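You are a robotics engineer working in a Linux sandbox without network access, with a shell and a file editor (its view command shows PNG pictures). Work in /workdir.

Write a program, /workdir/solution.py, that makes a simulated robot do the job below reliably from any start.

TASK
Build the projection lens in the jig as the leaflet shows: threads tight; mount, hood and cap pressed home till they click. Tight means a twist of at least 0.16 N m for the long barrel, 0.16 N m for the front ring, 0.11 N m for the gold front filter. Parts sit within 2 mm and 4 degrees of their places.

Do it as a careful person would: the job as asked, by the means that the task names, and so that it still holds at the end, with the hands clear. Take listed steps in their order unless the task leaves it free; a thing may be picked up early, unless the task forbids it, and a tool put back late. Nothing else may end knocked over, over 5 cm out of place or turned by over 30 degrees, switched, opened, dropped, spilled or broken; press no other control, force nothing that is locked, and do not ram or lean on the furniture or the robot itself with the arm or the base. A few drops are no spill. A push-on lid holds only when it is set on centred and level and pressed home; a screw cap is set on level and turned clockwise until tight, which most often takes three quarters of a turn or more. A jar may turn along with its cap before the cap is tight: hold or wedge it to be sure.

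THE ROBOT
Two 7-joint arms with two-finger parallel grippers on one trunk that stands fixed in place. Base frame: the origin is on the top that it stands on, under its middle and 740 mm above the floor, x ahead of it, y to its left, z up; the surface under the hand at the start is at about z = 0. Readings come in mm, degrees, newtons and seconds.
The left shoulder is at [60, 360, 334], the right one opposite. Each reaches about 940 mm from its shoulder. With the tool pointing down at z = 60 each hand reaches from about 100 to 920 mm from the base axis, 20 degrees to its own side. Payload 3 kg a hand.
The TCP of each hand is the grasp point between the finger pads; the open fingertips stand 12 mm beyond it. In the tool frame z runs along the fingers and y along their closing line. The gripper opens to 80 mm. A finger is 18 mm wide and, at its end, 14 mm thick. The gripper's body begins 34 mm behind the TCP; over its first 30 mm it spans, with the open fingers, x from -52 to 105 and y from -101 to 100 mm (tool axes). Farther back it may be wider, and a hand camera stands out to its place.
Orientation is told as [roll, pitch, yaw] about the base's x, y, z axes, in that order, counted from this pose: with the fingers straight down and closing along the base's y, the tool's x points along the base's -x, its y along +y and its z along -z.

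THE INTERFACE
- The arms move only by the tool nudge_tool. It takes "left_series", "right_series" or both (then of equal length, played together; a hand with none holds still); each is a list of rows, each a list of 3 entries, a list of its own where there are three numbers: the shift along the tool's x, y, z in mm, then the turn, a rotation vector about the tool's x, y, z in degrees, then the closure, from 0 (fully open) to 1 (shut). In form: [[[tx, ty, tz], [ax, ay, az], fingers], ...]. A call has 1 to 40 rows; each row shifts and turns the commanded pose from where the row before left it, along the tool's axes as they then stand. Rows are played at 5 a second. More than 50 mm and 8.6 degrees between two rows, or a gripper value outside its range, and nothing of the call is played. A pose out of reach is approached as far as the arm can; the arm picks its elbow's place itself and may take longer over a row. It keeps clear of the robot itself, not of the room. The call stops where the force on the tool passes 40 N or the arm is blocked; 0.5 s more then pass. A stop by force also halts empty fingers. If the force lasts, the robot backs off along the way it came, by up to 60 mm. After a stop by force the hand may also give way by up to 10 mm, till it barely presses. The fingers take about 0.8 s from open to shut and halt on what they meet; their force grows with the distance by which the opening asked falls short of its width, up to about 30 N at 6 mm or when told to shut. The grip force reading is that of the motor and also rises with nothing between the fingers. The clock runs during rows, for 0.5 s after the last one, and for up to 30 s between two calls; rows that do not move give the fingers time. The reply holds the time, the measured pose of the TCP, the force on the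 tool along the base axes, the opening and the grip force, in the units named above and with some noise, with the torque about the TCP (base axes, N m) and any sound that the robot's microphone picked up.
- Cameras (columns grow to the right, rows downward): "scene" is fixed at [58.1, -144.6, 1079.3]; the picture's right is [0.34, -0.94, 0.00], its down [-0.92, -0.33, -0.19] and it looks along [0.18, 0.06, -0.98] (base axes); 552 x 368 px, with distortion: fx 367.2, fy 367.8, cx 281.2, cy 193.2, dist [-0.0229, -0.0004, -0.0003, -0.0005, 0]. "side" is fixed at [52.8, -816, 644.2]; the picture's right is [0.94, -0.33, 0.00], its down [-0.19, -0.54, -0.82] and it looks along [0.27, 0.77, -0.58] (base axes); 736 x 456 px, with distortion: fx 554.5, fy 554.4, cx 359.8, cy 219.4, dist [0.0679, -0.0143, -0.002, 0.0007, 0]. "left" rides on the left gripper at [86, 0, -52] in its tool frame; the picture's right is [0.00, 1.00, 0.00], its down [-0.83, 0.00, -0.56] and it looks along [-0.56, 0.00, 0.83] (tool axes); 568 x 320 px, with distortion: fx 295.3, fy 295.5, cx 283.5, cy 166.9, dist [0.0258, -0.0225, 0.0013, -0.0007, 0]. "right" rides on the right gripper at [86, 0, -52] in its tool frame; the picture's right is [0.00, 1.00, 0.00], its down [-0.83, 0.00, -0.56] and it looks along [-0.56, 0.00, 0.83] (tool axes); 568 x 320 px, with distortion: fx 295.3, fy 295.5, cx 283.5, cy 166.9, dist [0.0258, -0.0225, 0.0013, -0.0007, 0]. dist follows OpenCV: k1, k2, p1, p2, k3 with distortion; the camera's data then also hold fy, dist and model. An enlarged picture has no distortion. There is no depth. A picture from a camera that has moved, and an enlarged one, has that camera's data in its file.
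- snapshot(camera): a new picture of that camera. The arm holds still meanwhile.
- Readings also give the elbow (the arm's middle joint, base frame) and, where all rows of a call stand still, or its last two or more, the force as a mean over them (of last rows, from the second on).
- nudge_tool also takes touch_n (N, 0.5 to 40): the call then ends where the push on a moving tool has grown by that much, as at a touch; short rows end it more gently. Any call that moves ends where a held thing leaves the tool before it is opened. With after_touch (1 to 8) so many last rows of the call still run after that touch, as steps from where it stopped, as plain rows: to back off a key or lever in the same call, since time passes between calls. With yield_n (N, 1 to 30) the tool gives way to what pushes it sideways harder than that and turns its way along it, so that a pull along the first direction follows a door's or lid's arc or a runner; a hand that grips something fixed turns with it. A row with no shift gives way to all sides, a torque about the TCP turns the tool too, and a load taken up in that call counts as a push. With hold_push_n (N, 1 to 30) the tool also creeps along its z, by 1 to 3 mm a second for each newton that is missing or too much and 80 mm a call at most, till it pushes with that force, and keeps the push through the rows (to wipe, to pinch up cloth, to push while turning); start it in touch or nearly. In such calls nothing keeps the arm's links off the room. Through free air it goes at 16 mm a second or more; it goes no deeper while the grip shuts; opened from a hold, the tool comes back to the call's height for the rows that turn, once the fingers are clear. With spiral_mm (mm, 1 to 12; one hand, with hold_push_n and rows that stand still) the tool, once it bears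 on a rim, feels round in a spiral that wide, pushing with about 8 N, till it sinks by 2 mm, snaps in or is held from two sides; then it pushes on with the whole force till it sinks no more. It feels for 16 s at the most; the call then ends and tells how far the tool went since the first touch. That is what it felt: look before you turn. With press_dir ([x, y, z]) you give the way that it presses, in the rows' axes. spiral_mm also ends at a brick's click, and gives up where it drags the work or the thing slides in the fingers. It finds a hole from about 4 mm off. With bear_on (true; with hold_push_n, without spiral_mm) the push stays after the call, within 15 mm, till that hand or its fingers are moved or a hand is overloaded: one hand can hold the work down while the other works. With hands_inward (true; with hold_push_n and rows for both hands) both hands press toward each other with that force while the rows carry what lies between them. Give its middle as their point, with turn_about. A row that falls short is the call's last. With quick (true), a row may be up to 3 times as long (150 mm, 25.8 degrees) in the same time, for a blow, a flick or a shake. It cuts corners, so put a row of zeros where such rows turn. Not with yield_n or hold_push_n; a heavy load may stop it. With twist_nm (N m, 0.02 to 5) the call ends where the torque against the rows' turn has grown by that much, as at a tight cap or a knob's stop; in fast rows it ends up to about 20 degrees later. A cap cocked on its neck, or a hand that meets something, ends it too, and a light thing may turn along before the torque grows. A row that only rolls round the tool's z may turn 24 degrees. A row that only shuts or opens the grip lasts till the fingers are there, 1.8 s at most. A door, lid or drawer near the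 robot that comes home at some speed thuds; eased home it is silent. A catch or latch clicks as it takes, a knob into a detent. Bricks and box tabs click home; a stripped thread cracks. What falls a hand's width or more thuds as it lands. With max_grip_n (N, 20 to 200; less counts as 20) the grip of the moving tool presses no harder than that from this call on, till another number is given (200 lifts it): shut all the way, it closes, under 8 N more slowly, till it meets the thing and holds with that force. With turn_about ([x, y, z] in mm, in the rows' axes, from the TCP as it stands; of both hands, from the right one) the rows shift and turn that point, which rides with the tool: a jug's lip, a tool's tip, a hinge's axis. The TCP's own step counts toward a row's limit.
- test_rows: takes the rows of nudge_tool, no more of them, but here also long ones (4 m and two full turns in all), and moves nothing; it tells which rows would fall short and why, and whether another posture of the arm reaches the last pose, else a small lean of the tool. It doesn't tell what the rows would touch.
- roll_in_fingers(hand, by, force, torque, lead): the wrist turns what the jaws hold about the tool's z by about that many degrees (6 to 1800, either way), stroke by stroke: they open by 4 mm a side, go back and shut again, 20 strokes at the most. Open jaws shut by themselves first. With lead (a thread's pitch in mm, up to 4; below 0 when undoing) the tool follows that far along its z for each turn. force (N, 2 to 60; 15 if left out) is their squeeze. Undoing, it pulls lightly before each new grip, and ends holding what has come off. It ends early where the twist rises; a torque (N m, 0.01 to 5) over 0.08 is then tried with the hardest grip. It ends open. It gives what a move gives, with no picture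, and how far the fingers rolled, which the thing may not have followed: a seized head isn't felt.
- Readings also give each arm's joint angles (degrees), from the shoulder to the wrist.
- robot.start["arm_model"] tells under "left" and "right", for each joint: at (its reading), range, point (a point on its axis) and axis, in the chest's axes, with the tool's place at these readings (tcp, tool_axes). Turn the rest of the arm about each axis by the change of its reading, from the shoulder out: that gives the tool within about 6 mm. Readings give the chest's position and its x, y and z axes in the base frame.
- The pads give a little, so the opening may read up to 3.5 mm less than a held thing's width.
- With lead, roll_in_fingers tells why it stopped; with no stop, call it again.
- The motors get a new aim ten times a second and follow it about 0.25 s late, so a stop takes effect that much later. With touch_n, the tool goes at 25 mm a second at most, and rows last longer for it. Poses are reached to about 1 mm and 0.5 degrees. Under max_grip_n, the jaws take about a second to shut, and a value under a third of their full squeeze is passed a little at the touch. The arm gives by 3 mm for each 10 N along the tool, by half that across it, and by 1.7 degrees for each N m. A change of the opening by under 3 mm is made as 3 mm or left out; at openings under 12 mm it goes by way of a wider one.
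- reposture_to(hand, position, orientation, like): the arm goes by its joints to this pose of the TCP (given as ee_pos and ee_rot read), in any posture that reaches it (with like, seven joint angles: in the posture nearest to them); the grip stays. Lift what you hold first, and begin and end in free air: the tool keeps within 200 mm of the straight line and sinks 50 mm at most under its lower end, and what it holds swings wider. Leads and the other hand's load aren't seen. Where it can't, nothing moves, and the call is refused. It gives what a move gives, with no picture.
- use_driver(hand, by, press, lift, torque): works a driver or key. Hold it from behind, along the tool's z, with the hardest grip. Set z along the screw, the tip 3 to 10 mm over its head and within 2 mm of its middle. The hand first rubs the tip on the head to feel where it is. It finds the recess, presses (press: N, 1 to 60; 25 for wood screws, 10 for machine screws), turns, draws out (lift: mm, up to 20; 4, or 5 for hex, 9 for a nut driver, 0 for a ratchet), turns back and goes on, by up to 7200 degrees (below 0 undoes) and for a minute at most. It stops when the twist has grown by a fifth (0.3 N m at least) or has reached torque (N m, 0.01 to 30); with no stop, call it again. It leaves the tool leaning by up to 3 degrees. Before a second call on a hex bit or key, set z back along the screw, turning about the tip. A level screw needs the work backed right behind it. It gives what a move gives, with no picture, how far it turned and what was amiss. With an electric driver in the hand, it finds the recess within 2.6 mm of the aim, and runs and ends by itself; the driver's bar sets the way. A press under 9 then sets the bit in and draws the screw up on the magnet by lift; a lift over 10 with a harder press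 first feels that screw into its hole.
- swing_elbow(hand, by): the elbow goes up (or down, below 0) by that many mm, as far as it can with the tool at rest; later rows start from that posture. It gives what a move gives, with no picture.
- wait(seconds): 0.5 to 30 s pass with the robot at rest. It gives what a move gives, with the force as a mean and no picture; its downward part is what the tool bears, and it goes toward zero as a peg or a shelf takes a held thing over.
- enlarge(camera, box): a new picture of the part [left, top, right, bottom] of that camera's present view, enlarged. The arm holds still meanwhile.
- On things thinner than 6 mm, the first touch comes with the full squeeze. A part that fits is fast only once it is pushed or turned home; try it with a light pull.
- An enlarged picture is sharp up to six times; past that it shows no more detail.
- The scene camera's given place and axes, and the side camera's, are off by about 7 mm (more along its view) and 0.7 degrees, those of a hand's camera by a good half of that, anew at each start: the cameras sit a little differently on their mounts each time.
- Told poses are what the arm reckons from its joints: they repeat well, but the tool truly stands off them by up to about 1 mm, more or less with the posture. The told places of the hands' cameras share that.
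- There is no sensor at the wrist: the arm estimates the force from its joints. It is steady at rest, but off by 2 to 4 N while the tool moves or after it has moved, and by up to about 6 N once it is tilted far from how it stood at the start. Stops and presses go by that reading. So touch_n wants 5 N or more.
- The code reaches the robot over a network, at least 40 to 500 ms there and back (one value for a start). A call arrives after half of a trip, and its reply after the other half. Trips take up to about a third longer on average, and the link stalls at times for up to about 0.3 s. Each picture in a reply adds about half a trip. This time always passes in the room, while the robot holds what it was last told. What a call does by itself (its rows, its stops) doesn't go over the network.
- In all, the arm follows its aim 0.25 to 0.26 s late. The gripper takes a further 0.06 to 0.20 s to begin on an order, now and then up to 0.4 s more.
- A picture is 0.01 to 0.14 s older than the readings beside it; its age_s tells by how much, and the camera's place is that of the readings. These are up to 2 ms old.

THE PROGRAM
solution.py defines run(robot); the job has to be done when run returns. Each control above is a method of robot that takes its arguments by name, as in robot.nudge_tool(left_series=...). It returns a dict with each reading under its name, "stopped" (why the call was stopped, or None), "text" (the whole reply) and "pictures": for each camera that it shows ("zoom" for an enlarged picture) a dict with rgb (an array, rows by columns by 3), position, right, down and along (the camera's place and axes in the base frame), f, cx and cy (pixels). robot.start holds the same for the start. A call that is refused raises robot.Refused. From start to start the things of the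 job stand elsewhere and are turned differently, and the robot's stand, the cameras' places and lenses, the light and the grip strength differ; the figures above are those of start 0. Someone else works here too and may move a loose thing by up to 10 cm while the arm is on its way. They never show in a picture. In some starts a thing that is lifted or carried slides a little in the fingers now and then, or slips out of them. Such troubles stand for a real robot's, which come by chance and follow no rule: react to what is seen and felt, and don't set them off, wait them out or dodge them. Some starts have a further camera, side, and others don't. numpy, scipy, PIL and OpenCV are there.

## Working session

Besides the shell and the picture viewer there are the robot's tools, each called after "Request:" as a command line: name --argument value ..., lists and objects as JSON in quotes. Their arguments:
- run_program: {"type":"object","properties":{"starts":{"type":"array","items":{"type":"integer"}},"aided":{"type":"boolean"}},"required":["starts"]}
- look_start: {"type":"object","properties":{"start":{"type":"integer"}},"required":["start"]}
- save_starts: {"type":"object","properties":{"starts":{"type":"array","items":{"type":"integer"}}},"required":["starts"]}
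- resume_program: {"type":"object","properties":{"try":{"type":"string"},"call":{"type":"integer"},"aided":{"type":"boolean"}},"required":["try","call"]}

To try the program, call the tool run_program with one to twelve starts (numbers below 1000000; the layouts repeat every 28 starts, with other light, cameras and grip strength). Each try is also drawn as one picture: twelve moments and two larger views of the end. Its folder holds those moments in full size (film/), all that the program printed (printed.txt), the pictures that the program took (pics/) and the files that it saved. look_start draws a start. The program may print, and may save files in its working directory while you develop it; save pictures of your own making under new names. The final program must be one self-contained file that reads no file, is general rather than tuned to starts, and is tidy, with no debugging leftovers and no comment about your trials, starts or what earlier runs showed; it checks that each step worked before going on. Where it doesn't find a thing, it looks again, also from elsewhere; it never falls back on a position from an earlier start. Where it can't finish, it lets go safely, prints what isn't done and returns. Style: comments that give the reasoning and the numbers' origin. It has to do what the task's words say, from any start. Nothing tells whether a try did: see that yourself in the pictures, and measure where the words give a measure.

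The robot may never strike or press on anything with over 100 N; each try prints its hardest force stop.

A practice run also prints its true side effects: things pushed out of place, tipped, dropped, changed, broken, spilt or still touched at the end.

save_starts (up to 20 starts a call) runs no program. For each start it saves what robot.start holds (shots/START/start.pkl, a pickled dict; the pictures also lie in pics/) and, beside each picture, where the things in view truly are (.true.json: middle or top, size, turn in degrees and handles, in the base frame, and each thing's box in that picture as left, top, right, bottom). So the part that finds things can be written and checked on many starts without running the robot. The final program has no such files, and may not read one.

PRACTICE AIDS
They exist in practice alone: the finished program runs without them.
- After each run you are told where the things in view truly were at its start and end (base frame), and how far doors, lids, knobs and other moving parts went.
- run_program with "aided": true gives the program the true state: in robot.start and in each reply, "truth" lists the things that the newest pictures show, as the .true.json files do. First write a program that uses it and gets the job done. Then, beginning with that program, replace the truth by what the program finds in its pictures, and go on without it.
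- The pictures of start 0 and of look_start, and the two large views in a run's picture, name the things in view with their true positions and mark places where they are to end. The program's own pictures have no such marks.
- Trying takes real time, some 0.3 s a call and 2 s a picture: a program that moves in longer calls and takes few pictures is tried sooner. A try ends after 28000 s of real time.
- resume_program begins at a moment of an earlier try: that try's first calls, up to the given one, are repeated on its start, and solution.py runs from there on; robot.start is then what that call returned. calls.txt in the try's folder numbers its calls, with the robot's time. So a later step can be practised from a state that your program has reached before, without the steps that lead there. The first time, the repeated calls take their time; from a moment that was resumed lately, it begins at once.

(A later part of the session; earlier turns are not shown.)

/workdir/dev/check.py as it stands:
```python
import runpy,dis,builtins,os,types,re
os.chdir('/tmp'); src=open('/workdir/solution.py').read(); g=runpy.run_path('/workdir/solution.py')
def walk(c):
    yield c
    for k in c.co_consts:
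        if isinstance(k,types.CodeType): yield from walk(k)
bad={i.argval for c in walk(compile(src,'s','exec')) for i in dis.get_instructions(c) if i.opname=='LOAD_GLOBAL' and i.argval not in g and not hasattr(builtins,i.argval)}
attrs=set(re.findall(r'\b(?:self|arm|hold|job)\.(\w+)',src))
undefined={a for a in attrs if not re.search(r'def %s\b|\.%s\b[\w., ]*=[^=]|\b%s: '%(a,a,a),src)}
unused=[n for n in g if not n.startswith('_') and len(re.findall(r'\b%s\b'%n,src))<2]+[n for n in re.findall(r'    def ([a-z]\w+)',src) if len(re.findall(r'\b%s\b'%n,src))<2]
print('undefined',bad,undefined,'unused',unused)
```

```bash
cd /workdir; ls; ls dev; wc -l dev/p*.py; cat dev/build.sh
```

```text
__pycache__
cal.pkl
cal2.pkl
dev
e33.npy
log.txt
old
pics
runs
shots
solution.py
start0
t10.py
t11.py
t12.py
t13.py
t14.py
t15.py
t16.py
t17.py
t18.py
t6.py
t7.py
t8.py
t9.py
base0.py
brief.sh
build.sh
check.py
cut.sh
ev.sh
hard.txt
layouts.pkl
mk.sh
off.py
p0_head.py
p1_parts.py
p2_motion.py
p3_vision.py
p4_survey.py
p5_job.py
sheet.py
shots.py
t19.py
t20.py
t21.py
t22.py
t23.py
t24.py
t25.py
t26.py
t27.py
t28.py
t29.py
t30.py
t31.py
t32.py
t33.py
t34.py
t35.py
tail.py
tmp_consts.py
vis0.py
x_a.py
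x_b.py
x_b0.py
x_c.py
x_common.py
x_d.py
x_e.py
x_f.py
x_g.py
x_g0.py
x_h.py
x_i.py
x_m.py
x_pop.py
x_r0.py
x_r1.py
x_s.py
   20 dev/p0_head.py
   81 dev/p1_parts.py
  302 dev/p2_motion.py
  144 dev/p3_vision.py
  265 dev/p4_survey.py
  536 dev/p5_job.py
 1348 total
#!/bin/sh
# build.sh [extra files] -> solution.py
cd /workdir/dev; cat p0_head.py p1_parts.py p2_motion.py p3_vision.py p4_survey.py p5_job.py "$@" > ../solution.py; python3 -m py_compile ../solution.py; wc -l ../solution.py
python3 /workdir/dev/check.py
```

```bash
cd /workdir; cat dev/p0_head.py dev/p1_parts.py dev/p2_motion.py
```

```text
"""Builds the projection lens in its jig, in the order that the leaflet shows.

The hand cameras find the parts, the jig and the leaflet, and each camera is calibrated on the jig. Every part
is looked at again just before it is gripped, lowered by touch, and measured once it is in place. Clicks are
counted by ear and threads are tightened by torque. Units are mm, degrees, N and N m, in the base frame.
"""

import copy
import dataclasses
import functools
import itertools
import math
import re

import cv2
import numpy as np
from scipy import ndimage
from scipy.optimize import least_squares
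from scipy.spatial.transform import Rotation

# --------------------------------------------------------------------------- the things of the job

# Sizes and colours are measured in calibrated close-ups. A colour is told against the blue mat beside it, so
# that light and colour cast drop out: log brightness, log red over green, log blue over green.
BLACK, SILVER, WHITE = (-0.60, 0.30, -0.20), (0.48, 0.30, -0.21), (0.58, 0.32, -0.25)
GOLD, RED, ORANGE = (0.0, 0.53, -1.02), (-0.18, 1.19, -0.27), (0.0, 0.86, -0.91)
GREEN, BLUE = (-0.18, -0.42, -0.75), (-0.09, -0.11, 0.36)
PURPLE_GLASS, BLUE_GLASS = (-0.05, 0.45, 0.26), (-0.08, 0.11, 0.16)
TEAL_GLASS, GREY_GLASS = (-0.05, -0.09, -0.16), (-0.27, 0.23, 0.01)
SHADE, DEEP_SHADE = (-0.35, 0.05, -0.02), (-0.95, 0.06, -0.03)      # the mat, seen through a ring
COLOUR_SPREAD = (1.3, 0.45, 0.45)       # so far off is another colour; metal and shade vary the brightness most


@dataclasses.dataclass(frozen=True)
class Part:
    """Heights count from the part's foot as it stands on the table, which is also how it goes into the lens."""
    name: str
    joint: str          # how it is put on: stack, slide, screw or click
    radius: float
    height: float
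    grip: float         # height of the TCP; the fingertips then stay clear of whatever the part sits on
    width: float        # what the jaws read on it
    seat: float         # height of its foot in the finished lens
    travel: float       # how far above that it first comes to rest: on its thread or on its catch
    rims: tuple         # radius and height of the circles that show as edges from above
    paint: tuple        # radius, height and colour of circles on its faces


def cell(name, seat, colour, glass):
    return Part(name, "stack", 20, 16.5, 17.5, 39.2, seat, 0, ((19.9, 15.9), (16.7, 15.7), (13.8, 11.6)),
                ((18.4, 16.4, colour), (8, 12, glass)))


def spacer(seat):
    return Part("spacer ring", "stack", 20, 14.5, 17.5, 39.2, seat, 0, ((19.9, 13.9), (16.7, 13.8), (13.7, 9.6)),
                ((18.4, 14.4, SILVER), (3, 9, SHADE)))


MOUNT = Part("square mount", "click", 20, 20, 19, 39.2, 10, 1.3, ((19.3, 19.4), (16.7, 19.4), (12.7, 15.1)),
             ((18.2, 19.8, SILVER), (7, 15, GREY_GLASS), (24.5, 5, SILVER)))
BARREL = Part("long barrel", "screw", 27, 95, 80, 46.6, 17.5, 3, ((23.2, 93.9), (16.7, 95)), ((20.5, 95, BLACK),))
FILTER = Part("gold front filter", "screw", 26, 14, 17.5, 50.9, 116, 1.7, ((25.6, 13.2), (20.9, 12.9)),
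              ((23.3, 13.5, GOLD), (15, 13, PURPLE_GLASS)))
HOOD = Part("lens hood", "click", 29.5, 28, 22, 58.5, 120, 1.5, ((29.1, 27.6), (26.2, 27.2)),
            ((27.8, 28, BLACK), (8, 0, DEEP_SHADE)))
CAP = Part("white cap", "click", 29, 15, 18, 57.2, 142, 1.3, ((28.6, 14.3), (23, 15)), ((26, 14.8, WHITE), (15, 14.5, WHITE)))

# The leaflet's steps 2 to 17. Each cell and spacer has a spigot that sinks 4.5 mm into the one below.
STEPS = (
    MOUNT,
    cell("gold cell", 25.5, GOLD, PURPLE_GLASS),
    spacer(37.5),
    cell("red cell", 47.5, RED, BLUE_GLASS),
    Part("aperture stop", "stack", 20, 14.5, 17.5, 39.2, 59.5, 0, ((19.9, 13.8), (16.8, 13.5), (6.9, 8.6)),
         ((18.4, 14.4, BLACK), (11, 9, BLACK))),
    cell("green cell", 69.5, GREEN, PURPLE_GLASS),
    spacer(81.5),
    cell("blue cell", 91.5, BLUE, TEAL_GLASS),
    BARREL,
    Part("aperture ring", "slide", 27.5, 16, 15, 53.2, 27, 0, ((26.8, 15.6), (23.7, 15)), ((25.3, 15.8, SILVER), (8, 0, SHADE))),
    Part("orange trim ring", "slide", 27.5, 11, 14, 53.2, 43, 0, ((26.9, 10.5), (23.7, 10)), ((25.2, 11, ORANGE), (8, 0, SHADE))),
    Part("focus ring", "slide", 28, 44, 38, 55.3, 54, 0, ((27.4, 43.6), (23.7, 43)), ((25.7, 43.5, BLACK), (8, 10, DEEP_SHADE))),
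    Part("front ring", "screw", 27.5, 21, 18, 53.8, 99, 3, ((26.7, 20.1), (23.2, 19.7), (17.6, 15.6)),
         ((25.3, 21, BLACK), (20, 16.3, BLACK))),
    FILTER,
    HOOD,
    CAP,
)

# The barrel on its side rests on the flange and on the far end of the tube, so its axis dips toward that end.
LYING_BARREL = dataclasses.replace(BARREL, height=54, grip=25, rims=(), paint=())
TUBE_RADIUS, FLANGE_LENGTH, BAND_LENGTH, BARREL_DIP = 23.7, 9.5, 12.0, 2.0
MOUNT_HALF, MOUNT_PLATE = 27.0, 5.0
PITCH = 1.0                     # of all three threads

JIG_PLATE = np.array([54.0, 64.0])                  # half sizes
FRAME_TOP = 15.1
FRAME_OUTER, FRAME_INNER = 35.3, 27.3               # half sizes of the pale frame round the pocket
TOWER_RADIUS = 31.0
LEAFLET_WIDTH, LEAFLET_TOP, LEAFLET_SLOPE = 420.0, 275.0, math.radians(61)



class Trouble(Exception):
    """The job cannot go on."""


class Mishap(Trouble):
    """A part is not where or how it should be; a new look at the table and a new try may mend that."""


# --------------------------------------------------------------------------- poses

# A pose is (x, y, z, yaw, lean). The lean is a turn about the fingers' closing line; a positive
# one raises the camera, and at 34 degrees the camera looks straight down.
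FINGERS_DOWN = np.diag([-1.0, 1.0, -1.0])
CAMERA_AT = np.array([86.4, 0.0, -52.5])                                    # in the tool's frame, as the robot tells it
CAMERA_AXES = Rotation.from_euler("zy", (90, -34.2), degrees=True).as_matrix()  # the picture's right, its down and the view
TIP = 12.0                      # the fingertips stand this far beyond the TCP
TOUCH = 5.0                     # the least force that stands out from the reading's own error, though not always
BUMP = 10.0                     # a force that this error does not reach


def unit(degrees):
    return np.array([math.cos(math.radians(degrees)), math.sin(math.radians(degrees))])


def bearing(v):
    return math.degrees(math.atan2(v[1], v[0]))


def wrap(degrees, period=360.0):
    return (degrees + period / 2) % period - period / 2


def about_z(degrees):
    """The matrix of a turn about z, or one for each of many turns."""
    c, s = np.cos(np.radians(degrees)), np.sin(np.radians(degrees))
    return np.stack([c, -s, 0 * c, s, c, 0 * c, 0 * c, 0 * c, 0 * c + 1], -1).reshape(np.shape(degrees) + (3, 3))


def tool_axes(pose):
    angles = np.asarray(pose)[..., [4, 3]]
    return Rotation.from_euler("yz", angles, degrees=True).as_matrix() @ FINGERS_DOWN


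def shifted(pose, by):
    out = np.array(pose, float)
    out[:len(by)] += by
    return out


def backed(pose, mm):
    """The pose drawn back along the fingers."""
    return shifted(pose, -mm * tool_axes(pose)[:, 2])


def raised(pose, z):
    return np.r_[pose[:2], z, pose[3:]]


def cramped(pose):
    """Whether the hand is so near the trunk and the shoulders that it may not be free to rise or to swing."""
    return bool(math.hypot(pose[0] - 60, max(0, abs(pose[1]) - 360)) < 240)


def between(a, b, mm, degrees):
    """Poses from a (left out) to b, at most so far apart."""
    n = max(1, math.ceil(np.linalg.norm(b[:3] - a[:3]) / mm), math.ceil(np.linalg.norm(b[3:] - a[3:]) / degrees))
    return [a + (b - a) * (i + 1) / n for i in range(n)]


def densified(poses, mm, degrees):
    return [p for a, b in zip(poses, poses[1:]) for p in between(a, b, mm, degrees)]


# --------------------------------------------------------------------------- the room

def box_points(xs, ys, zs, step):
    """Points on the faces of a box."""
    axes = [np.linspace(lo, hi, max(2, math.ceil(abs(hi - lo) / step) + 1)) for lo, hi in (xs, ys, zs)]
    grid = np.stack(np.meshgrid(*axes, indexing="ij"), -1).reshape(-1, 3)
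    return grid[((grid == [xs[0], ys[0], zs[0]]) | (grid == [xs[1], ys[1], zs[1]])).any(1)]


# The palm and the camera fill the span that the robot's description gives for the gripper's body.
PALM = np.vstack([box_points((-45, 45), (-101, 101), (-34, -44), 18), box_points((-52, 52), (-101, 101), (-45, -105), 30),
                  box_points((45, 106), (-24, 24), (-34, -80), 22)])


def finger_points(opening):
    """A finger is 18 mm wide and 14 mm thick at its end; it thickens toward the palm."""
    one = np.vstack([box_points((-9, 9), (0, 14), (TIP, -10), 9), box_points((-11, 11), (0, 26), (-16, -34), 13)])
    one[:, 1] += opening / 2
    return np.vstack([one, one * [1, -1, 1]])


def solid_distance(across, up):
    """Distance to a solid, given the distances outside its outline and above its top."""
    return np.hypot(np.maximum(across, 0), np.maximum(up, 0)) + np.minimum(np.maximum(across, up), 0)


class Room:
    """What the arms must keep clear of. The robot itself only keeps clear of its own body."""

    def __init__(self):
        self.table = None           # two corners; a wall rises behind its far edge
        self.leaflet = None         # x, y, z and yaw of the middle of its foot
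        self.jig = None             # x, y, z and yaw
        self.tower = 0.0            # top of what stands in the jig
        self.things = []

    def at_turn(self, part):
        """The room as it will be when that part is due: the lens has grown and the earlier parts are gone."""
        names = [step.name for step in STEPS]
        turn = len(names) - 1 - names[::-1].index(part.name)
        room = copy.copy(self)
        room.tower = max((step.seat + step.height for step in STEPS[:turn]), default=0.0)
        room.things = [thing for thing in self.things if thing.part is None or thing.part.name in names[turn:]]
        return room

    def distance(self, points, without=None):
        """Distance from each point to the nearest thing that stands on the table."""
        xy, z = points[..., :2], points[..., 2]
        d = self.table[1, 0] - xy[..., 0]
        local = (xy - self.leaflet[:2]) @ about_z(self.leaflet[3])[:2, :2]
        face = np.maximum(z * math.cos(LEAFLET_SLOPE) - local[..., 0] * math.sin(LEAFLET_SLOPE), z - LEAFLET_TOP)
        d = np.minimum(d, solid_distance(abs(local[..., 1]) - LEAFLET_WIDTH / 2 - 5, face))
        local = abs((xy - self.jig[:2]) @ about_z(self.jig[3])[:2, :2]) - JIG_PLATE
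        d = np.minimum(d, solid_distance(local.max(-1), z - FRAME_TOP))
        d = np.minimum(d, solid_distance(np.linalg.norm(xy - self.jig[:2], axis=-1) - TOWER_RADIUS, z - self.tower))
        for thing in self.things:
            if thing is not without:
                d = np.minimum(d, solid_distance(thing.outside(xy), z - thing.top))
        return d

    def clearance(self, arm, poses, opening, load=None, without=None):
        """Least room around the hand, the wrist and the load (points in the tool's frame) over these poses."""
        poses = np.atleast_2d(poses)
        axes = tool_axes(poses)
        local = np.vstack([PALM, finger_points(opening)] + ([] if load is None else [load]))
        points = poses[:, None, :3] + local @ axes.transpose(0, 2, 1)
        room = self.distance(points, without).min()
        # The wrist, as balls: its last joint lies 207 mm behind the TCP and 88 mm toward the shoulder.
        along = axes[:, :, 2]
        inward = np.r_[arm.base, 334.0] - poses[:, :3]
        inward -= along * (inward * along).sum(1, keepdims=True)
        inward /= np.linalg.norm(inward, axis=1, keepdims=True)
        side = np.cross(along, inward)
        balls = np.stack([poses[:, :3] - back * along + off * inward + out * side for back, off, out in
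                          ((135, 0, 0), (207, 0, 0), (207, 88, 0), (207, 88, 60), (207, 88, -60))], 1)
        room = min(room, self.distance(balls, without).min() - 58, balls[..., 2].min() - 58)
        # Low grasps bring the palm within a few mm of the table on purpose; only contact counts there.
        return -1.0 if points[:, :len(PALM), 2].min() < 1.0 else room


# --------------------------------------------------------------------------- one arm

class Listener:
    """Passes calls on to the robot and counts the sounds in its replies: a catch snaps as it takes and pops as it springs."""

    def __init__(self, robot):
        self.robot, self.start = robot, robot.start
        self.snaps = self.pops = 0

    def __getattr__(self, name):
        def call(**arguments):
            reply = getattr(self.robot, name)(**arguments)
            self.snaps += str(reply.get("heard")).count("snap")
            self.pops += str(reply.get("heard")).count("pop")
            return reply
        return call


class Arm:
    """Keeps track of the commanded pose and turns poses into rows."""

    def __init__(self, robot, name):
        self.robot, self.name = robot, name
        self.side = 1 if name == "left" else -1
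        self.base = np.array(robot.start["arm_model"][name]["point"][0][:2]) + robot.start["chest position"][:2]
        self.opening = 80.0
        self.lens = np.zeros(6)     # how the camera truly sits on its mount; see Picture
        self.jig = None             # the jig's pose as this arm reckons it; the two differ by about 1 mm
        self.aim, self.aim_axes = np.zeros(5), FINGERS_DOWN
        self.trail = []             # the poses by which it came in from open space
        self.note(robot.start, lost=True)

    def note(self, reply, lost=False):
        """Take in a reply. After a stop or a push the commanded pose is only known to be near the measured one."""
        self.reply = reply
        self.at = np.array(reply[self.name + "_ee_pos"], float)
        self.axes = Rotation.from_euler("xyz", reply[self.name + "_ee_rot"], degrees=True).as_matrix() @ FINGERS_DOWN
        self.force = np.array(reply[self.name + "_ft_force"], float)
        self.width = reply[self.name + "_grip_width"]
        if lost:
            # The last joint tells how far the yaw is wound.
            self.aim[3] = bearing(self.at[:2] - self.base) + self.side * reply[self.name + "_joint angles"][6]
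            self.follow(1.0)
            self.readings = 0
        return reply

    def follow(self, share):
        """Move the belief about the commanded pose by that share toward the measured pose."""
        turn = Rotation.from_matrix(self.axes @ self.aim_axes.T).as_rotvec()
        self.aim_axes = axes = Rotation.from_rotvec(share * turn).as_matrix() @ self.aim_axes
        yaw = self.aim[3] + wrap(bearing(axes[:, 1]) - 90 - self.aim[3])
        lean = math.degrees(math.atan2(axes[2, 0], -axes[2, 2]))
        self.aim = np.r_[self.aim[:3] + share * (self.at - self.aim[:3]), yaw, lean]

    def rows(self, poses):
        at, axes, rows = self.aim[:3], self.aim_axes, []
        for pose in poses:
            new = tool_axes(pose)
            turn = Rotation.from_matrix(axes.T @ new).as_rotvec(degrees=True)
            rows.append([(axes.T @ (pose[:3] - at)).tolist(), turn.tolist(), 1 - self.opening / 80])
            at, axes = pose[:3], new
        return rows

    def play(self, poses, **options):
        """One row for each pose. Tells whether all were played to their end."""
        for i in range(0, len(poses), 40):
            part = poses[i:i + 40]
            reply = self.robot.nudge_tool(**{self.name + "_series": self.rows(part)}, **options)
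            self.aim, self.aim_axes = np.array(part[-1], float), tool_axes(part[-1])
            cut = bool(reply["stopped"]) or "out of reach" in reply["text"]
            self.note(reply, lost=cut)
            if cut:
                return False
        return True

    def line(self, *poses, step=30.0):
        """Straight moves through free air, step mm a row. Rows are relative and a push leaves the commanded pose
        up to 10 mm beyond the measured one, so each such move also serves to find out where the command stands."""
        poses = densified([self.aim, *poses], step, 7.0)
        done = self.play(poses + poses[-1:])        # one more row lets the arm settle
        if not done:
            poses = poses[:np.argmin([np.linalg.norm(pose - self.aim) for pose in poses])]
        for pose in poses:
            self.trail = self.trail * cramped(pose) + [pose]
        if done:
            self.readings = 1 if np.linalg.norm(self.at - self.aim[:3]) > 1.5 else self.readings + 1
            self.follow(1 / min(self.readings, 3))
        return done

    def feel(self, pose, step, force):
        """Go toward the pose, step mm a row; tells whether something was touched on the way."""
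        return not self.play(between(self.aim, pose, step, 3.0), touch_n=force)

    def grip(self, opening):
        self.opening = float(np.clip(opening, 0, 80))
        self.play([self.aim] * 2)

    def roll(self, degrees, force, torque):
        """Turn what lies between the fingers clockwise down a thread. Tells how far, and whether it met that torque."""
        reply = self.note(self.robot.roll_in_fingers(hand=self.name, by=degrees, force=force, torque=torque, lead=PITCH), lost=True)
        self.opening = self.width
        return reply.get("fingers rolled", 0), "twist" in (reply["stopped"] or "")

    def falls_short(self, poses):
        """Which of these poses the hand would miss on its way through them, for a joint's end or the robot's body."""
        text = self.robot.test_rows(**{self.name + "_series": self.rows(poses)})["text"]
        if "every row is in reach" in text:
            return []
        listed = re.search(r"fall short: row (\d+(?:, \d+)*)", text)
        return [int(row) - 1 for row in listed[1].split(",")] if listed else [0]

    def yaw_near(self, xy, yaw):
        """The same yaw, wound to the middle of the last joint's range, and how far off that middle it is.
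        The joint runs 164 degrees either way from a yaw 45 degrees inward of the arm's own bearing."""
        middle = bearing(np.asarray(xy) - self.base) - 45 * self.side
        return middle + wrap(yaw - middle), abs(wrap(yaw - middle))

    def swing(self, a, b):
        """Poses from a to b on an arc around the arm's base, which a straight line might cut."""
        def polar(p):
            return np.r_[np.linalg.norm(p[:2] - self.base), bearing(p[:2] - self.base), p[2:]]
        n = max(1, math.ceil(np.linalg.norm(b[:2] - a[:2]) / 120), math.ceil(abs(b[3] - a[3]) / 90))
        steps = [polar(a) + (polar(b) - polar(a)) * (i + 1) / n for i in range(n)]
        return [np.r_[self.base + s[0] * unit(s[1]), s[2:]] for s in steps]

    def ways(self, goal):
        """Ways to the goal, the plainest first. The last ones begin by backing out the way that the hand came."""
        yield from self.ways_between(self.aim, goal)
        back = [pose for pose in self.trail[-2::-1] if pose[2] > min(self.aim[2], 80)]
        if back:
            yield from (back + way for way in self.ways_between(back[-1], goal))

    def ways_between(self, a, b):
        """Higher and higher ways, turning on the way, before or after it."""
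        def roomy(p, z):
            # The elbow folds up fully when the hand is within about 300 mm of the base.
            out = p[:2] - self.base
            return np.r_[self.base + out * max(1, 340 / np.linalg.norm(out)), z, p[3:]]
        # The lowest of these heights is above every loose part, even one that has been moved.
        for z_a, z_b in dict.fromkeys((max(a[2], z), max(b[2], z)) for z in (85, 110, 160, 220, 290, 360)):
            up, over = roomy(a, z_a), roomy(b, z_b)
            yield [up] + self.swing(up, over) + [b]
            if abs(a[3] - b[3]) + abs(a[4] - b[4]) > 20:
                hub = (up + over) / 2
                hub[0] = max(hub[0], 340)
                before, after = np.r_[hub[:3], a[3:]], np.r_[hub[:3], b[3:]]
                yield [up] + self.swing(up, before) + self.swing(before, after) + self.swing(after, over) + [b]
```

```bash
cd /workdir; cat dev/p3_vision.py dev/p4_survey.py
```

```text
# --------------------------------------------------------------------------- pictures

# The hand camera by its data sheet. This only serves for aiming; each picture brings its own figures.
CAMERA_SIZE, CAMERA_CENTRE, CAMERA_F = np.array([568.0, 320.0]), np.array([283.5, 166.9]), 295.3


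class Picture:
    """An enlarged picture (these have no distortion) and the camera that took it. The camera's place is worked
    out from the tool's pose: the place told with a picture differs from that by about 1 mm, too much for these fits."""

    def __init__(self, data, at, axes, lens, screens=()):
        self.rgb = data["rgb"].astype(np.float32)
        self.size = np.array(self.rgb.shape[1::-1])
        self.f, self.centre = data["f"], np.array([data["cx"], data["cy"]])
        self.told_place, self.told_axes = at + axes @ CAMERA_AT, axes @ CAMERA_AXES
        self.correct(lens)
        self.clear = np.ones(self.rgb.shape[:2], np.uint8)      # where nothing screens the view
        for screen in screens:
            cv2.fillConvexPoly(self.clear, cv2.convexHull(self.pixel(screen).astype(np.int32)), 0)

    def correct(self, lens):
        """lens: the camera's shift (mm) and turn (degrees) from its told place, in its own axes."""
        self.place = self.told_place + self.told_axes @ lens[:3]
        self.axes = self.told_axes @ Rotation.from_rotvec(lens[3:], degrees=True).as_matrix()

    def pixel(self, points):
        q = (np.asarray(points, float) - self.place) @ self.axes
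        return self.centre + self.f * q[..., :2] / np.maximum(q[..., 2:], 1.0)

    def on_plane(self, pixels, z):
        flat = (np.asarray(pixels, float) - self.centre) / self.f
        ray = np.concatenate([flat, np.ones(flat.shape[:-1] + (1,))], -1) @ self.axes.T
        return self.place + ray * (z - self.place[2]) / np.minimum(ray[..., 2:], -1e-3)

    def scale(self, point):
        """Pixels per mm at that point."""
        return self.f / max(1.0, (np.asarray(point) - self.place) @ self.axes[:, 2])

    def shows(self, pixels):
        """Which of these pixels lie in the picture and are not screened."""
        inside = np.clip(pixels, 2, self.size - 3)
        return (inside == pixels).all(-1) & (self.clear[inside[..., 1].astype(int), inside[..., 0].astype(int)] > 0)

    def sample(self, pixels, image=None):
        image = self.rgb if image is None else image
        flat = pixels.reshape(-1, 2).astype(np.float32)
        rows = np.resize(flat, (math.ceil(len(flat) / 1024), 1024, 2))
        values = cv2.remap(image, rows, None, cv2.INTER_LINEAR, borderMode=cv2.BORDER_REPLICATE)
        return values.reshape(-1, *image.shape[2:])[:len(flat)].reshape(pixels.shape[:-1] + image.shape[2:])

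    def tone(self):
        """Colours on a log scale, on which shade and colour cast only add a constant."""
        return np.log(cv2.GaussianBlur(self.rgb, (0, 0), 0.8) + 12)

    def mat(self):
        """Which pixels have about the hue of the blue mat. It is the commonest bluish hue in any view of the table."""
        hue = self.tone[..., [0, 2]] - self.tone[..., [1]]
        bluish = hue[..., 1] - hue[..., 0] > 0.22
        return np.linalg.norm(hue - np.median(hue[bluish], 0), axis=-1) < 0.12 if bluish.any() else bluish

    def foreign(self):
        """How unlike the mat around it each pixel is, in hue or brightness. Above 1 it is not the mat."""
        weight = cv2.GaussianBlur(self.mat.astype(np.float32), (0, 0), 14)
        off = self.tone - cv2.GaussianBlur(self.tone * self.mat[..., None], (0, 0), 14) / (weight[..., None] + 1e-6)
        bright = off.mean(-1)
        unlike = np.hypot(np.linalg.norm(off - bright[..., None], axis=-1) / 0.11, bright / 0.55)
        return np.where(weight > 0.03, np.minimum(unlike, 3), 3).astype(np.float32)

    def mat_tone(self):
        return np.median(self.tone[self.mat], 0) if self.mat.any() else np.zeros(3)

    def colour(self, points):
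        """The colour at these points, in the terms of the table of parts; NaN where they are not seen."""
        pixels = self.pixel(points)
        tone = self.sample(pixels, self.tone) - self.mat_tone
        colour = np.concatenate([tone.mean(-1, keepdims=True), tone[..., [0, 2]] - tone[..., [1]]], -1)
        return np.where(self.shows(pixels)[..., None], colour, np.nan)

    @functools.lru_cache(maxsize=4)
    def gradients(self, blur):
        """Change of each colour along the rows and down the columns. It is taken on a log scale, so that shade
        and colour cast matter little, and times the blur, so that a step reads alike at any blur."""
        smooth = cv2.GaussianBlur(np.log(self.rgb + 25), (0, 0), blur)
        return [cv2.Sobel(smooth, cv2.CV_32F, *order) * (blur / 8) for order in ((1, 0), (0, 1))]

    def slope(self, points, tangents, blur):
        """Change of each colour across the edges through these points; zero outside the picture."""
        pixels = self.pixel(points)
        along = self.pixel(points + 0.1 * tangents) - pixels
        along /= np.linalg.norm(along, axis=-1, keepdims=True) + 1e-9
        across, down = (self.sample(pixels, image) for image in self.gradients(blur))
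        return (across * along[..., 1:] - down * along[..., :1]) * self.shows(pixels)[..., None]

    def edge(self, points, tangents, blur):
        """From 0 toward 1: how clearly an edge runs there. It levels off, so that no glint outweighs a faint rim."""
        strength = np.linalg.norm(self.slope(points, tangents, blur), axis=-1)
        return strength / (strength + 0.04)


def photo(arm, around=None, half=None, screens=()):
    """A picture from the hand's camera: its whole view, or enlarged to show half mm round a point.
    screens: the points of solids that may stand in the way, besides the fingers."""
    middle, reach = CAMERA_SIZE / 2, CAMERA_SIZE / 2
    if around is not None:
        seen = ((around - arm.at) @ arm.axes - CAMERA_AT) @ CAMERA_AXES
        reach = reach * np.clip(half * CAMERA_F / seen[2] / reach[1], 1 / 6, 1)        # no more detail past six times
        middle = np.clip(CAMERA_CENTRE + CAMERA_F * seen[:2] / seen[2], reach, CAMERA_SIZE - reach)
    reply = arm.robot.enlarge(camera=arm.name, box=[int(edge) for edge in (*(middle - reach), *(middle + reach))])
    fingers = (arm.at + finger_points(arm.width) @ arm.axes.T).reshape(2, -1, 3)
    return Picture(reply["pictures"]["zoom"], arm.at, arm.axes, arm.lens, [*fingers, *screens])


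def climb(score, start, steps, spans=1, rounds=8):
    """The best parameters near start, on a lattice of these steps that reaches so many of them either way.
    score takes many sets of parameters at once."""
    spans = np.broadcast_to(spans, len(start)).astype(int) * (np.array(steps) != 0)
    moves = np.stack(np.meshgrid(*(np.arange(-span, span + 1) for span in spans)), -1).reshape(-1, len(start))
    moves = moves[np.argsort(np.linalg.norm(moves, axis=1))] * steps
    for _ in range(rounds):
        scores = score(start + moves)
        start = start + moves[scores.argmax()]
        if scores.argmax() == 0:
            break
    return start, scores.max()


def circle(radius, z, count):
    """Points and tangents of a circle around the z axis."""
    angle = np.arange(count) * 2 * math.pi / count
    out = np.stack([np.cos(angle), np.sin(angle), 0 * angle], 1)
    return radius * out + [0, 0, z], np.cross([0, 0, 1.0], out)


def square(half, z, count):
    """Points and tangents on the four sides of a square, short of its corners, and their outward normals."""
    out = np.repeat([[1.0, 0, 0], [0, 1, 0], [-1, 0, 0], [0, -1, 0]], count, 0)
    tangents = np.cross([0, 0, 1.0], out)
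    return half * (out + np.tile(np.linspace(-0.8, 0.8, count), 4)[:, None] * tangents) + [0, 0, z], tangents, out


# --------------------------------------------------------------------------- fitting shapes to a picture

def carried(points, poses):
    """Points of a shape at each of many poses (x, y, z, yaw)."""
    return points @ about_z(poses[:, 3]).transpose(0, 2, 1) + poses[:, None, :3]


def edge_score(picture, points, tangents, blur):
    def score(poses):
        return picture.edge(carried(points, poses), carried(tangents, poses * [0, 0, 0, 1]), blur).mean(1)
    return score


def unlikeness(colours, wanted):
    """0 for the wanted colour, 1 for another or none."""
    off = np.linalg.norm((colours - wanted) / COLOUR_SPREAD, axis=-1)
    return np.minimum(np.nan_to_num(off, nan=1.0), 1.0)


def outline(part, eye):
    """The edges that a camera sees on a part; eye is the camera's place in the part's own axes."""
    if part is LYING_BARREL:
        half, axis = BARREL.height / 2, np.array([0, 0, part.grip])
        facing = math.atan2(eye[2] - axis[2], eye[1])
        grazing = math.acos(min(1.0, TUBE_RADIUS / math.hypot(eye[1], eye[2] - axis[2])))
        along, arc = np.linspace(FLANGE_LENGTH - half, half, 24), facing + np.linspace(-1.1, 1.1, 16)
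        pieces = [(along, TUBE_RADIUS, np.full(24, facing + side * grazing), True) for side in (-1, 1)]
        pieces += [(np.full(16, at), radius, arc, False) for at, radius in
                   ((-half, BARREL.radius), (half - BAND_LENGTH, TUBE_RADIUS), (half, TUBE_RADIUS))]
        dip = Rotation.from_euler("y", BARREL_DIP, degrees=True).as_matrix()
        points = np.vstack([np.c_[at, r * np.cos(angle), r * np.sin(angle)] for at, r, angle, _ in pieces])
        tangents = np.vstack([np.tile([1.0, 0, 0], (len(at), 1)) if straight else np.c_[0 * at, -np.sin(angle), np.cos(angle)]
                              for at, _, angle, straight in pieces])
        return points @ dip.T + axis, tangents @ dip.T
    shapes = [circle(radius, z, 48) for radius, z in part.rims]
    if part is MOUNT:
        shapes.append(square(MOUNT_HALF, MOUNT_PLATE, 24)[:2])
    elif 25 < part.height < 50:     # the near side of its foot tells a tall part from a lower, wider one
        points, tangents = circle(part.radius, 0.7, 144)
        near = points[:, :2] @ eye[:2] > part.radius * max(part.radius, 0.5 * np.linalg.norm(eye[:2]))
        shapes.append((points[near], tangents[near]))
    return tuple(map(np.vstack, zip(*shapes)))


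def patches(part):
    """Points on a part's faces, and their colours."""
    if part is LYING_BARREL:
        def strip(alongs):
            return np.array([(u, v, part.grip + math.sqrt(TUBE_RADIUS ** 2 - v * v)) for u in alongs for v in (-14, -7, 0, 7, 14)])
        return [(strip((-42, -30, -18)), BLACK), (strip((0, 15, 29)), BLACK), (strip((39, 44)), SILVER)]
    return [(circle(radius, z, 24)[0], colour) for radius, z, colour in part.paint]


def fit(picture, part, near, reach, turn=180.0):
    """The pose (x, y, z, yaw) of a part, at most reach mm and turn degrees from near, and how clear its edges are."""
    pose = np.array(near, float)
    turns = part is LYING_BARREL or part is MOUNT
    if part is LYING_BARREL and turn > 10:
        # Edges alone cannot tell its ends apart; the black tube and the silver band can.
        def painted(poses):
            return -sum(unlikeness(picture.colour(carried(points, poses)), colour).mean(1) for points, colour in patches(part))
        pose = climb(painted, pose, (5, 5, 0, 10), (reach // 5, reach // 5, 0, turn // 10), rounds=1)[0]
        reach = turn = 6
    points, tangents = outline(part, (picture.place - pose[:3]) @ about_z(pose[3]))
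    blur = round(min(4.0, max(1.0, 0.8 * picture.scale(pose[:3]))))
    rough = edge_score(picture, points[::2], tangents[::2], blur)
    pose = climb(rough, pose, (1.3, 1.3, 0, 0), math.ceil(reach / 1.3), rounds=1)[0]
    if turns:
        pose = climb(rough, pose, (1, 1, 0, 2), (1, 1, 0, math.ceil(min(turn, 45) / 2)), rounds=2)[0]
    for blur, step in ((max(1.0, blur / 2), 0.45), (1.0, 0.15), (1.0, 0.06)):
        pose, score = climb(edge_score(picture, points, tangents, blur), pose, np.array([1, 1, 0, 2 * turns]) * step)
    return pose, score


def misfit(picture, part, pose, score):
    """How badly a fitted part agrees with the picture, by its edges and its colours. A true one has well under 1."""
    colours = [unlikeness(picture.colour(carried(points, pose[None])[0]), colour) for points, colour in patches(part)]
    return (1 - score) + 1.5 * np.mean([np.median(off) for off in colours])


def shows_near_side(picture, part, place):
    """Whether a ring sits on the barrel there. The barrel hides its far side. Most of its near side has to be
    more like its own colour than like the barrel, another ring or the mat."""
    points, colour = patches(part)[0]
    points = points + place
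    seen = picture.colour(points[np.argsort(np.linalg.norm(points - picture.place, axis=1))[:len(points) // 2]])
    off = [np.linalg.norm((seen - other) / COLOUR_SPREAD, axis=-1) for other in (colour, BLACK, SILVER, ORANGE, SHADE)]
    return np.mean(off[0] <= np.min(off, 0)) > 0.5


def fit_jig(picture, near, reach):
    """The jig's pose in this one picture, at most reach mm from near, from the rims of the pale frame round its pocket."""
    outer, inner = square(FRAME_OUTER, FRAME_TOP, 20), square(FRAME_INNER, FRAME_TOP, 20)
    points, tangents, walls = (np.vstack([a, sign * b]) for a, b, sign in zip(outer, inner, (1, -1, -1)))
    points[:, 2] = FRAME_TOP
    # A wall that the camera sees may be lit or in shade. Only the rims that hide their walls are sure edges.
    sure = (((picture.place - near[:3]) @ about_z(near[3]) - points) * walls).sum(1) < 0

    def paler_inside(blur):
        def score(poses):
            step = picture.slope(carried(points[sure], poses), carried(tangents[sure], poses * [0, 0, 0, 1]), blur)[..., 0]
            return (step / (abs(step) + 0.04)).mean(1)
        return score

    pose = near
    if reach > 2:
        pose = climb(paler_inside(4), pose, (1.5, 1.5, 4, 3), (reach / 1.5, reach / 1.5, 3, 1), rounds=1)[0]
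        pose = climb(paler_inside(4), pose, (1.2, 1.2, 1.8, 1.2))[0]
    for blur, step in ((2, 0.4), (1.2, 0.15), (1.2, 0.05)):
        pose, score = climb(paler_inside(blur), pose, np.array([1, 1, 1.5, 1]) * step)
    return pose, score


def calibrate(pictures, near):
    """How the camera sits on the hand (see Picture) and where the jig stands as this arm reckons, from views of
    the jig from several sides: only the true mounting makes them all agree. Also the remaining error, in mm."""
    def errors(guess, views):
        lens, jig, scale = guess[:6], guess[6:10], guess[10]
        found = [0.02 * lens[:3], 0.2 * lens[3:], [30 * scale, 0.6 * jig[2]]]      # all are known to be small
        for picture, place, side in views:
            picture.correct(lens)
            off = (jig[:3] + [0, 0, FRAME_TOP] - picture.place) @ picture.axes - place * (1 + scale)
            ray = place / np.linalg.norm(place)
            found += [off - 0.6 * ray * (off @ ray), [0.7 * wrap(bearing(picture.axes @ side) - jig[3])]]  # depth is vaguer
        return np.concatenate(found)

    guess = np.r_[np.zeros(6), near, 0]
    for reach in (15, 2):           # the second round starts from the first one's result, which glints cannot lead astray
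        for picture in pictures:
            picture.correct(guess[:6])
        fits = [(picture, *fit_jig(picture, guess[6:10], reach)) for picture in pictures]
        clear = max(0.4, 0.8 * max(score for _, _, score in fits))
        views = [(picture, (pose[:3] + [0, 0, FRAME_TOP] - picture.place) @ picture.axes, np.r_[unit(pose[3]), 0] @ picture.axes)
                 for picture, pose, score in fits if score > clear]
        if len(views) < 4:
            return np.zeros(6), near, math.inf
        best = least_squares(errors, guess, loss="soft_l1", f_scale=0.3, args=(views,))
        guess = best.x
    return guess[:6], guess[6:10], math.sqrt(np.mean(best.fun ** 2))


# --------------------------------------------------------------------------- the table seen from above

STEP = 2.0                      # mm for each cell of the plan
PLAN = np.stack(np.meshgrid(np.arange(-100, 860, STEP), np.arange(-760, 761, STEP), indexing="ij"), -1)


def plan_of(picture, z):
    """Which cells of the plan, at that height, the picture shows, and which of them are not mat."""
    pixels = picture.pixel(np.dstack([PLAN, np.full(PLAN.shape[:2], z)]))
    seen = picture.shows(pixels)
    return seen, seen & (picture.sample(pixels, picture.foreign) > 1)


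def on_plan(plan, xy):
    cells = np.clip(np.rint((xy - PLAN[0, 0]) / STEP).astype(int), 0, np.array(plan.shape) - 1)
    return plan[cells[..., 0], cells[..., 1]]


def blobs(picture):
    """Middle and half width of each patch that stands out from the mat and is seen whole."""
    seen, solid = plan_of(picture, 10.0)
    solid = cv2.morphologyEx(solid.astype(np.uint8), cv2.MORPH_CLOSE, np.ones((3, 3))) > 0
    holes = ndimage.label(~solid)[0]
    solid |= np.bincount(holes.ravel())[holes] * STEP ** 2 < 3000       # the mat shows through the rings
    depth = cv2.GaussianBlur(ndimage.distance_transform_edt(solid | ~seen) * STEP, (0, 0), 1.5)
    in_view = ndimage.distance_transform_edt(seen) * STEP
    peaks = (depth == ndimage.maximum_filter(depth, 15)) & (depth > 8) & (depth < 70) & (in_view > depth + 6)
    found = []
    for half, xy in sorted(zip(depth[peaks], PLAN[peaks]), key=lambda peak: -peak[0]):
        # Much of the ground round a loose thing is mat; that rules out the leaflet and the robot's own body.
        around = on_plan(seen & ~solid, xy + circle(1.45 * half + 10, 0, 48)[0][:, :2])
        if around.mean() > 0.45 and all(np.linalg.norm(xy - other) > max(42, 1.3 * size) for other, size in found):
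            found.append((xy, half))
    return found


def furniture(overviews):
    """The table's corners, the leaflet's foot (x, y, z, yaw) and the rough pose of the jig, or None for the jig."""
    seen, solid = np.sum([plan_of(picture, 0.0) for picture in overviews], 0)
    share = np.where(seen > 0, solid / np.maximum(seen, 1), 0.5)
    pieces = ndimage.label(ndimage.binary_opening(share < 0.4, iterations=3))[0]
    table = np.percentile(PLAN[pieces == np.bincount(pieces.ravel())[1:].argmax() + 1], (0.3, 99.7), axis=0)

    def contrast(inside, outside):
        return lambda poses: (on_plan(share, carried(inside, poses)[..., :2]).mean(1)
                              - on_plan(share, carried(outside, poses)[..., :2]).mean(1))

    # The leaflet leans back, so only the strip at its foot lies where the plan shows it.
    foot = np.linspace(-1, 1, 41)[:, None] * [0, LEAFLET_WIDTH / 2 - 6, 0]
    ends = np.array([[x, side * (LEAFLET_WIDTH / 2 + y), 0] for x in (6, 14) for y in (8, 16, 30, 45) for side in (-1, 1)])
    edge = contrast(foot + [7, 0, 0], np.vstack([foot - [7, 0, 0], ends]))
    leaflet = climb(edge, np.array([table[1, 0] - 200, 0, 0, 0]), (8, 12, 0, 2.5), (18, 30, 0, 5), rounds=1)[0]
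    leaflet = climb(edge, leaflet, (2, 2, 0, 0.5), 3)[0]

    large = [xy for picture in overviews for xy, half in blobs(picture) if 0.8 < half / JIG_PLATE[0] < 1.2]
    if not large:
        return table, leaflet, None
    rim = square(1, 0, 14)[0]
    plate = contrast(rim * np.r_[JIG_PLATE - 5, 0], rim * np.r_[JIG_PLATE + 5, 0])
    return table, leaflet, climb(plate, np.r_[np.median(large, 0), 0, 0], (3, 3, 0, 3), (5, 5, 0, 30), rounds=1)[0]


class Thing:
    """A loose part on the table, or, with no part, a patch that fits none and is only kept clear of."""

    def __init__(self, part, pose):
        self.part, self.pose = part, pose
        self.top = part.height if part else LYING_BARREL.height

    def hull(self):
        """Points all round it."""
        if self.part is LYING_BARREL:
            points = box_points(np.array([-0.5, 0.5]) * BARREL.height, (-BARREL.radius, BARREL.radius), (0, self.top), 18)
        else:
            points = np.vstack([circle(self.part.radius, z, 16)[0] for z in np.linspace(0, self.top, 2 + int(self.top // 20))])
            if self.part is MOUNT:
                points = np.vstack([points, box_points((-MOUNT_HALF, MOUNT_HALF), (-MOUNT_HALF, MOUNT_HALF), (0, MOUNT_PLATE), 18)])
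        return carried(points, self.pose[None])[0]

    def outside(self, xy):
        """How far these places lie outside its outline."""
        local = abs((xy - self.pose[:2]) @ about_z(self.pose[3])[:2, :2])
        if self.part is LYING_BARREL:
            return (local - [BARREL.height / 2, BARREL.radius]).max(-1)
        if self.part is MOUNT:
            return local.max(-1) - MOUNT_HALF
        return np.linalg.norm(local, axis=-1) - (self.part.radius if self.part else TOWER_RADIUS)


def likeliest(picture, parts, part, pose):
    """Which of these parts it is that stands at that pose, where it has been fitted as part."""
    if part is LYING_BARREL:
        return part
    alike = [other for other in parts if abs(other.radius - part.radius) < 4 and other is not BARREL]
    return min(alike + [part], key=lambda other: misfit(picture, other, *fit(picture, other, pose, 10, 8)) - 0.1 * (other is part))


def guesses_at(picture, xy, half, parts):
    """What the patch with this middle and half width may be, by its close-up: each thing with its misfit."""
    shapes = {part.name: part for part in parts}.values()
    for part in itertools.chain(shapes, [LYING_BARREL] * (BARREL in parts)):
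        if -9 < half - part.radius < 14:
            # A patch's middle is that of the outline, which lies at half the part's height.
            middle = picture.on_plane(picture.pixel([*xy, 10.0]), part.height / 2)
            pose, score = fit(picture, part, np.r_[middle[:2], 0, 0], 45 if part is LYING_BARREL else 14)
            yield misfit(picture, part, pose, score), Thing(part, pose)


def identify(guesses, places, parts, worst, doubted):
    """The things at the places of the patches: the best guesses, up to the worst misfit, that use each part and
    each place once. doubted: a thing that is not to be taken for the same part again, or None."""
    things, wanted = [], [part.name for part in parts]
    for cost, thing in sorted(guesses, key=lambda guess: guess[0]):
        if doubted and doubted.part.name == thing.part.name and doubted.outside(thing.pose[:2]) < 0:
            continue
        if cost < worst and thing.part.name in wanted and all(other.outside(thing.pose[:2]) > 10 for other in things):
            things.append(thing)
            wanted.remove(thing.part.name)
    for xy in places:
        if all(thing.outside(xy) > 0.6 * thing.top for thing in things):
            things.append(Thing(None, np.r_[xy, 0, 0]))
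    return things
```

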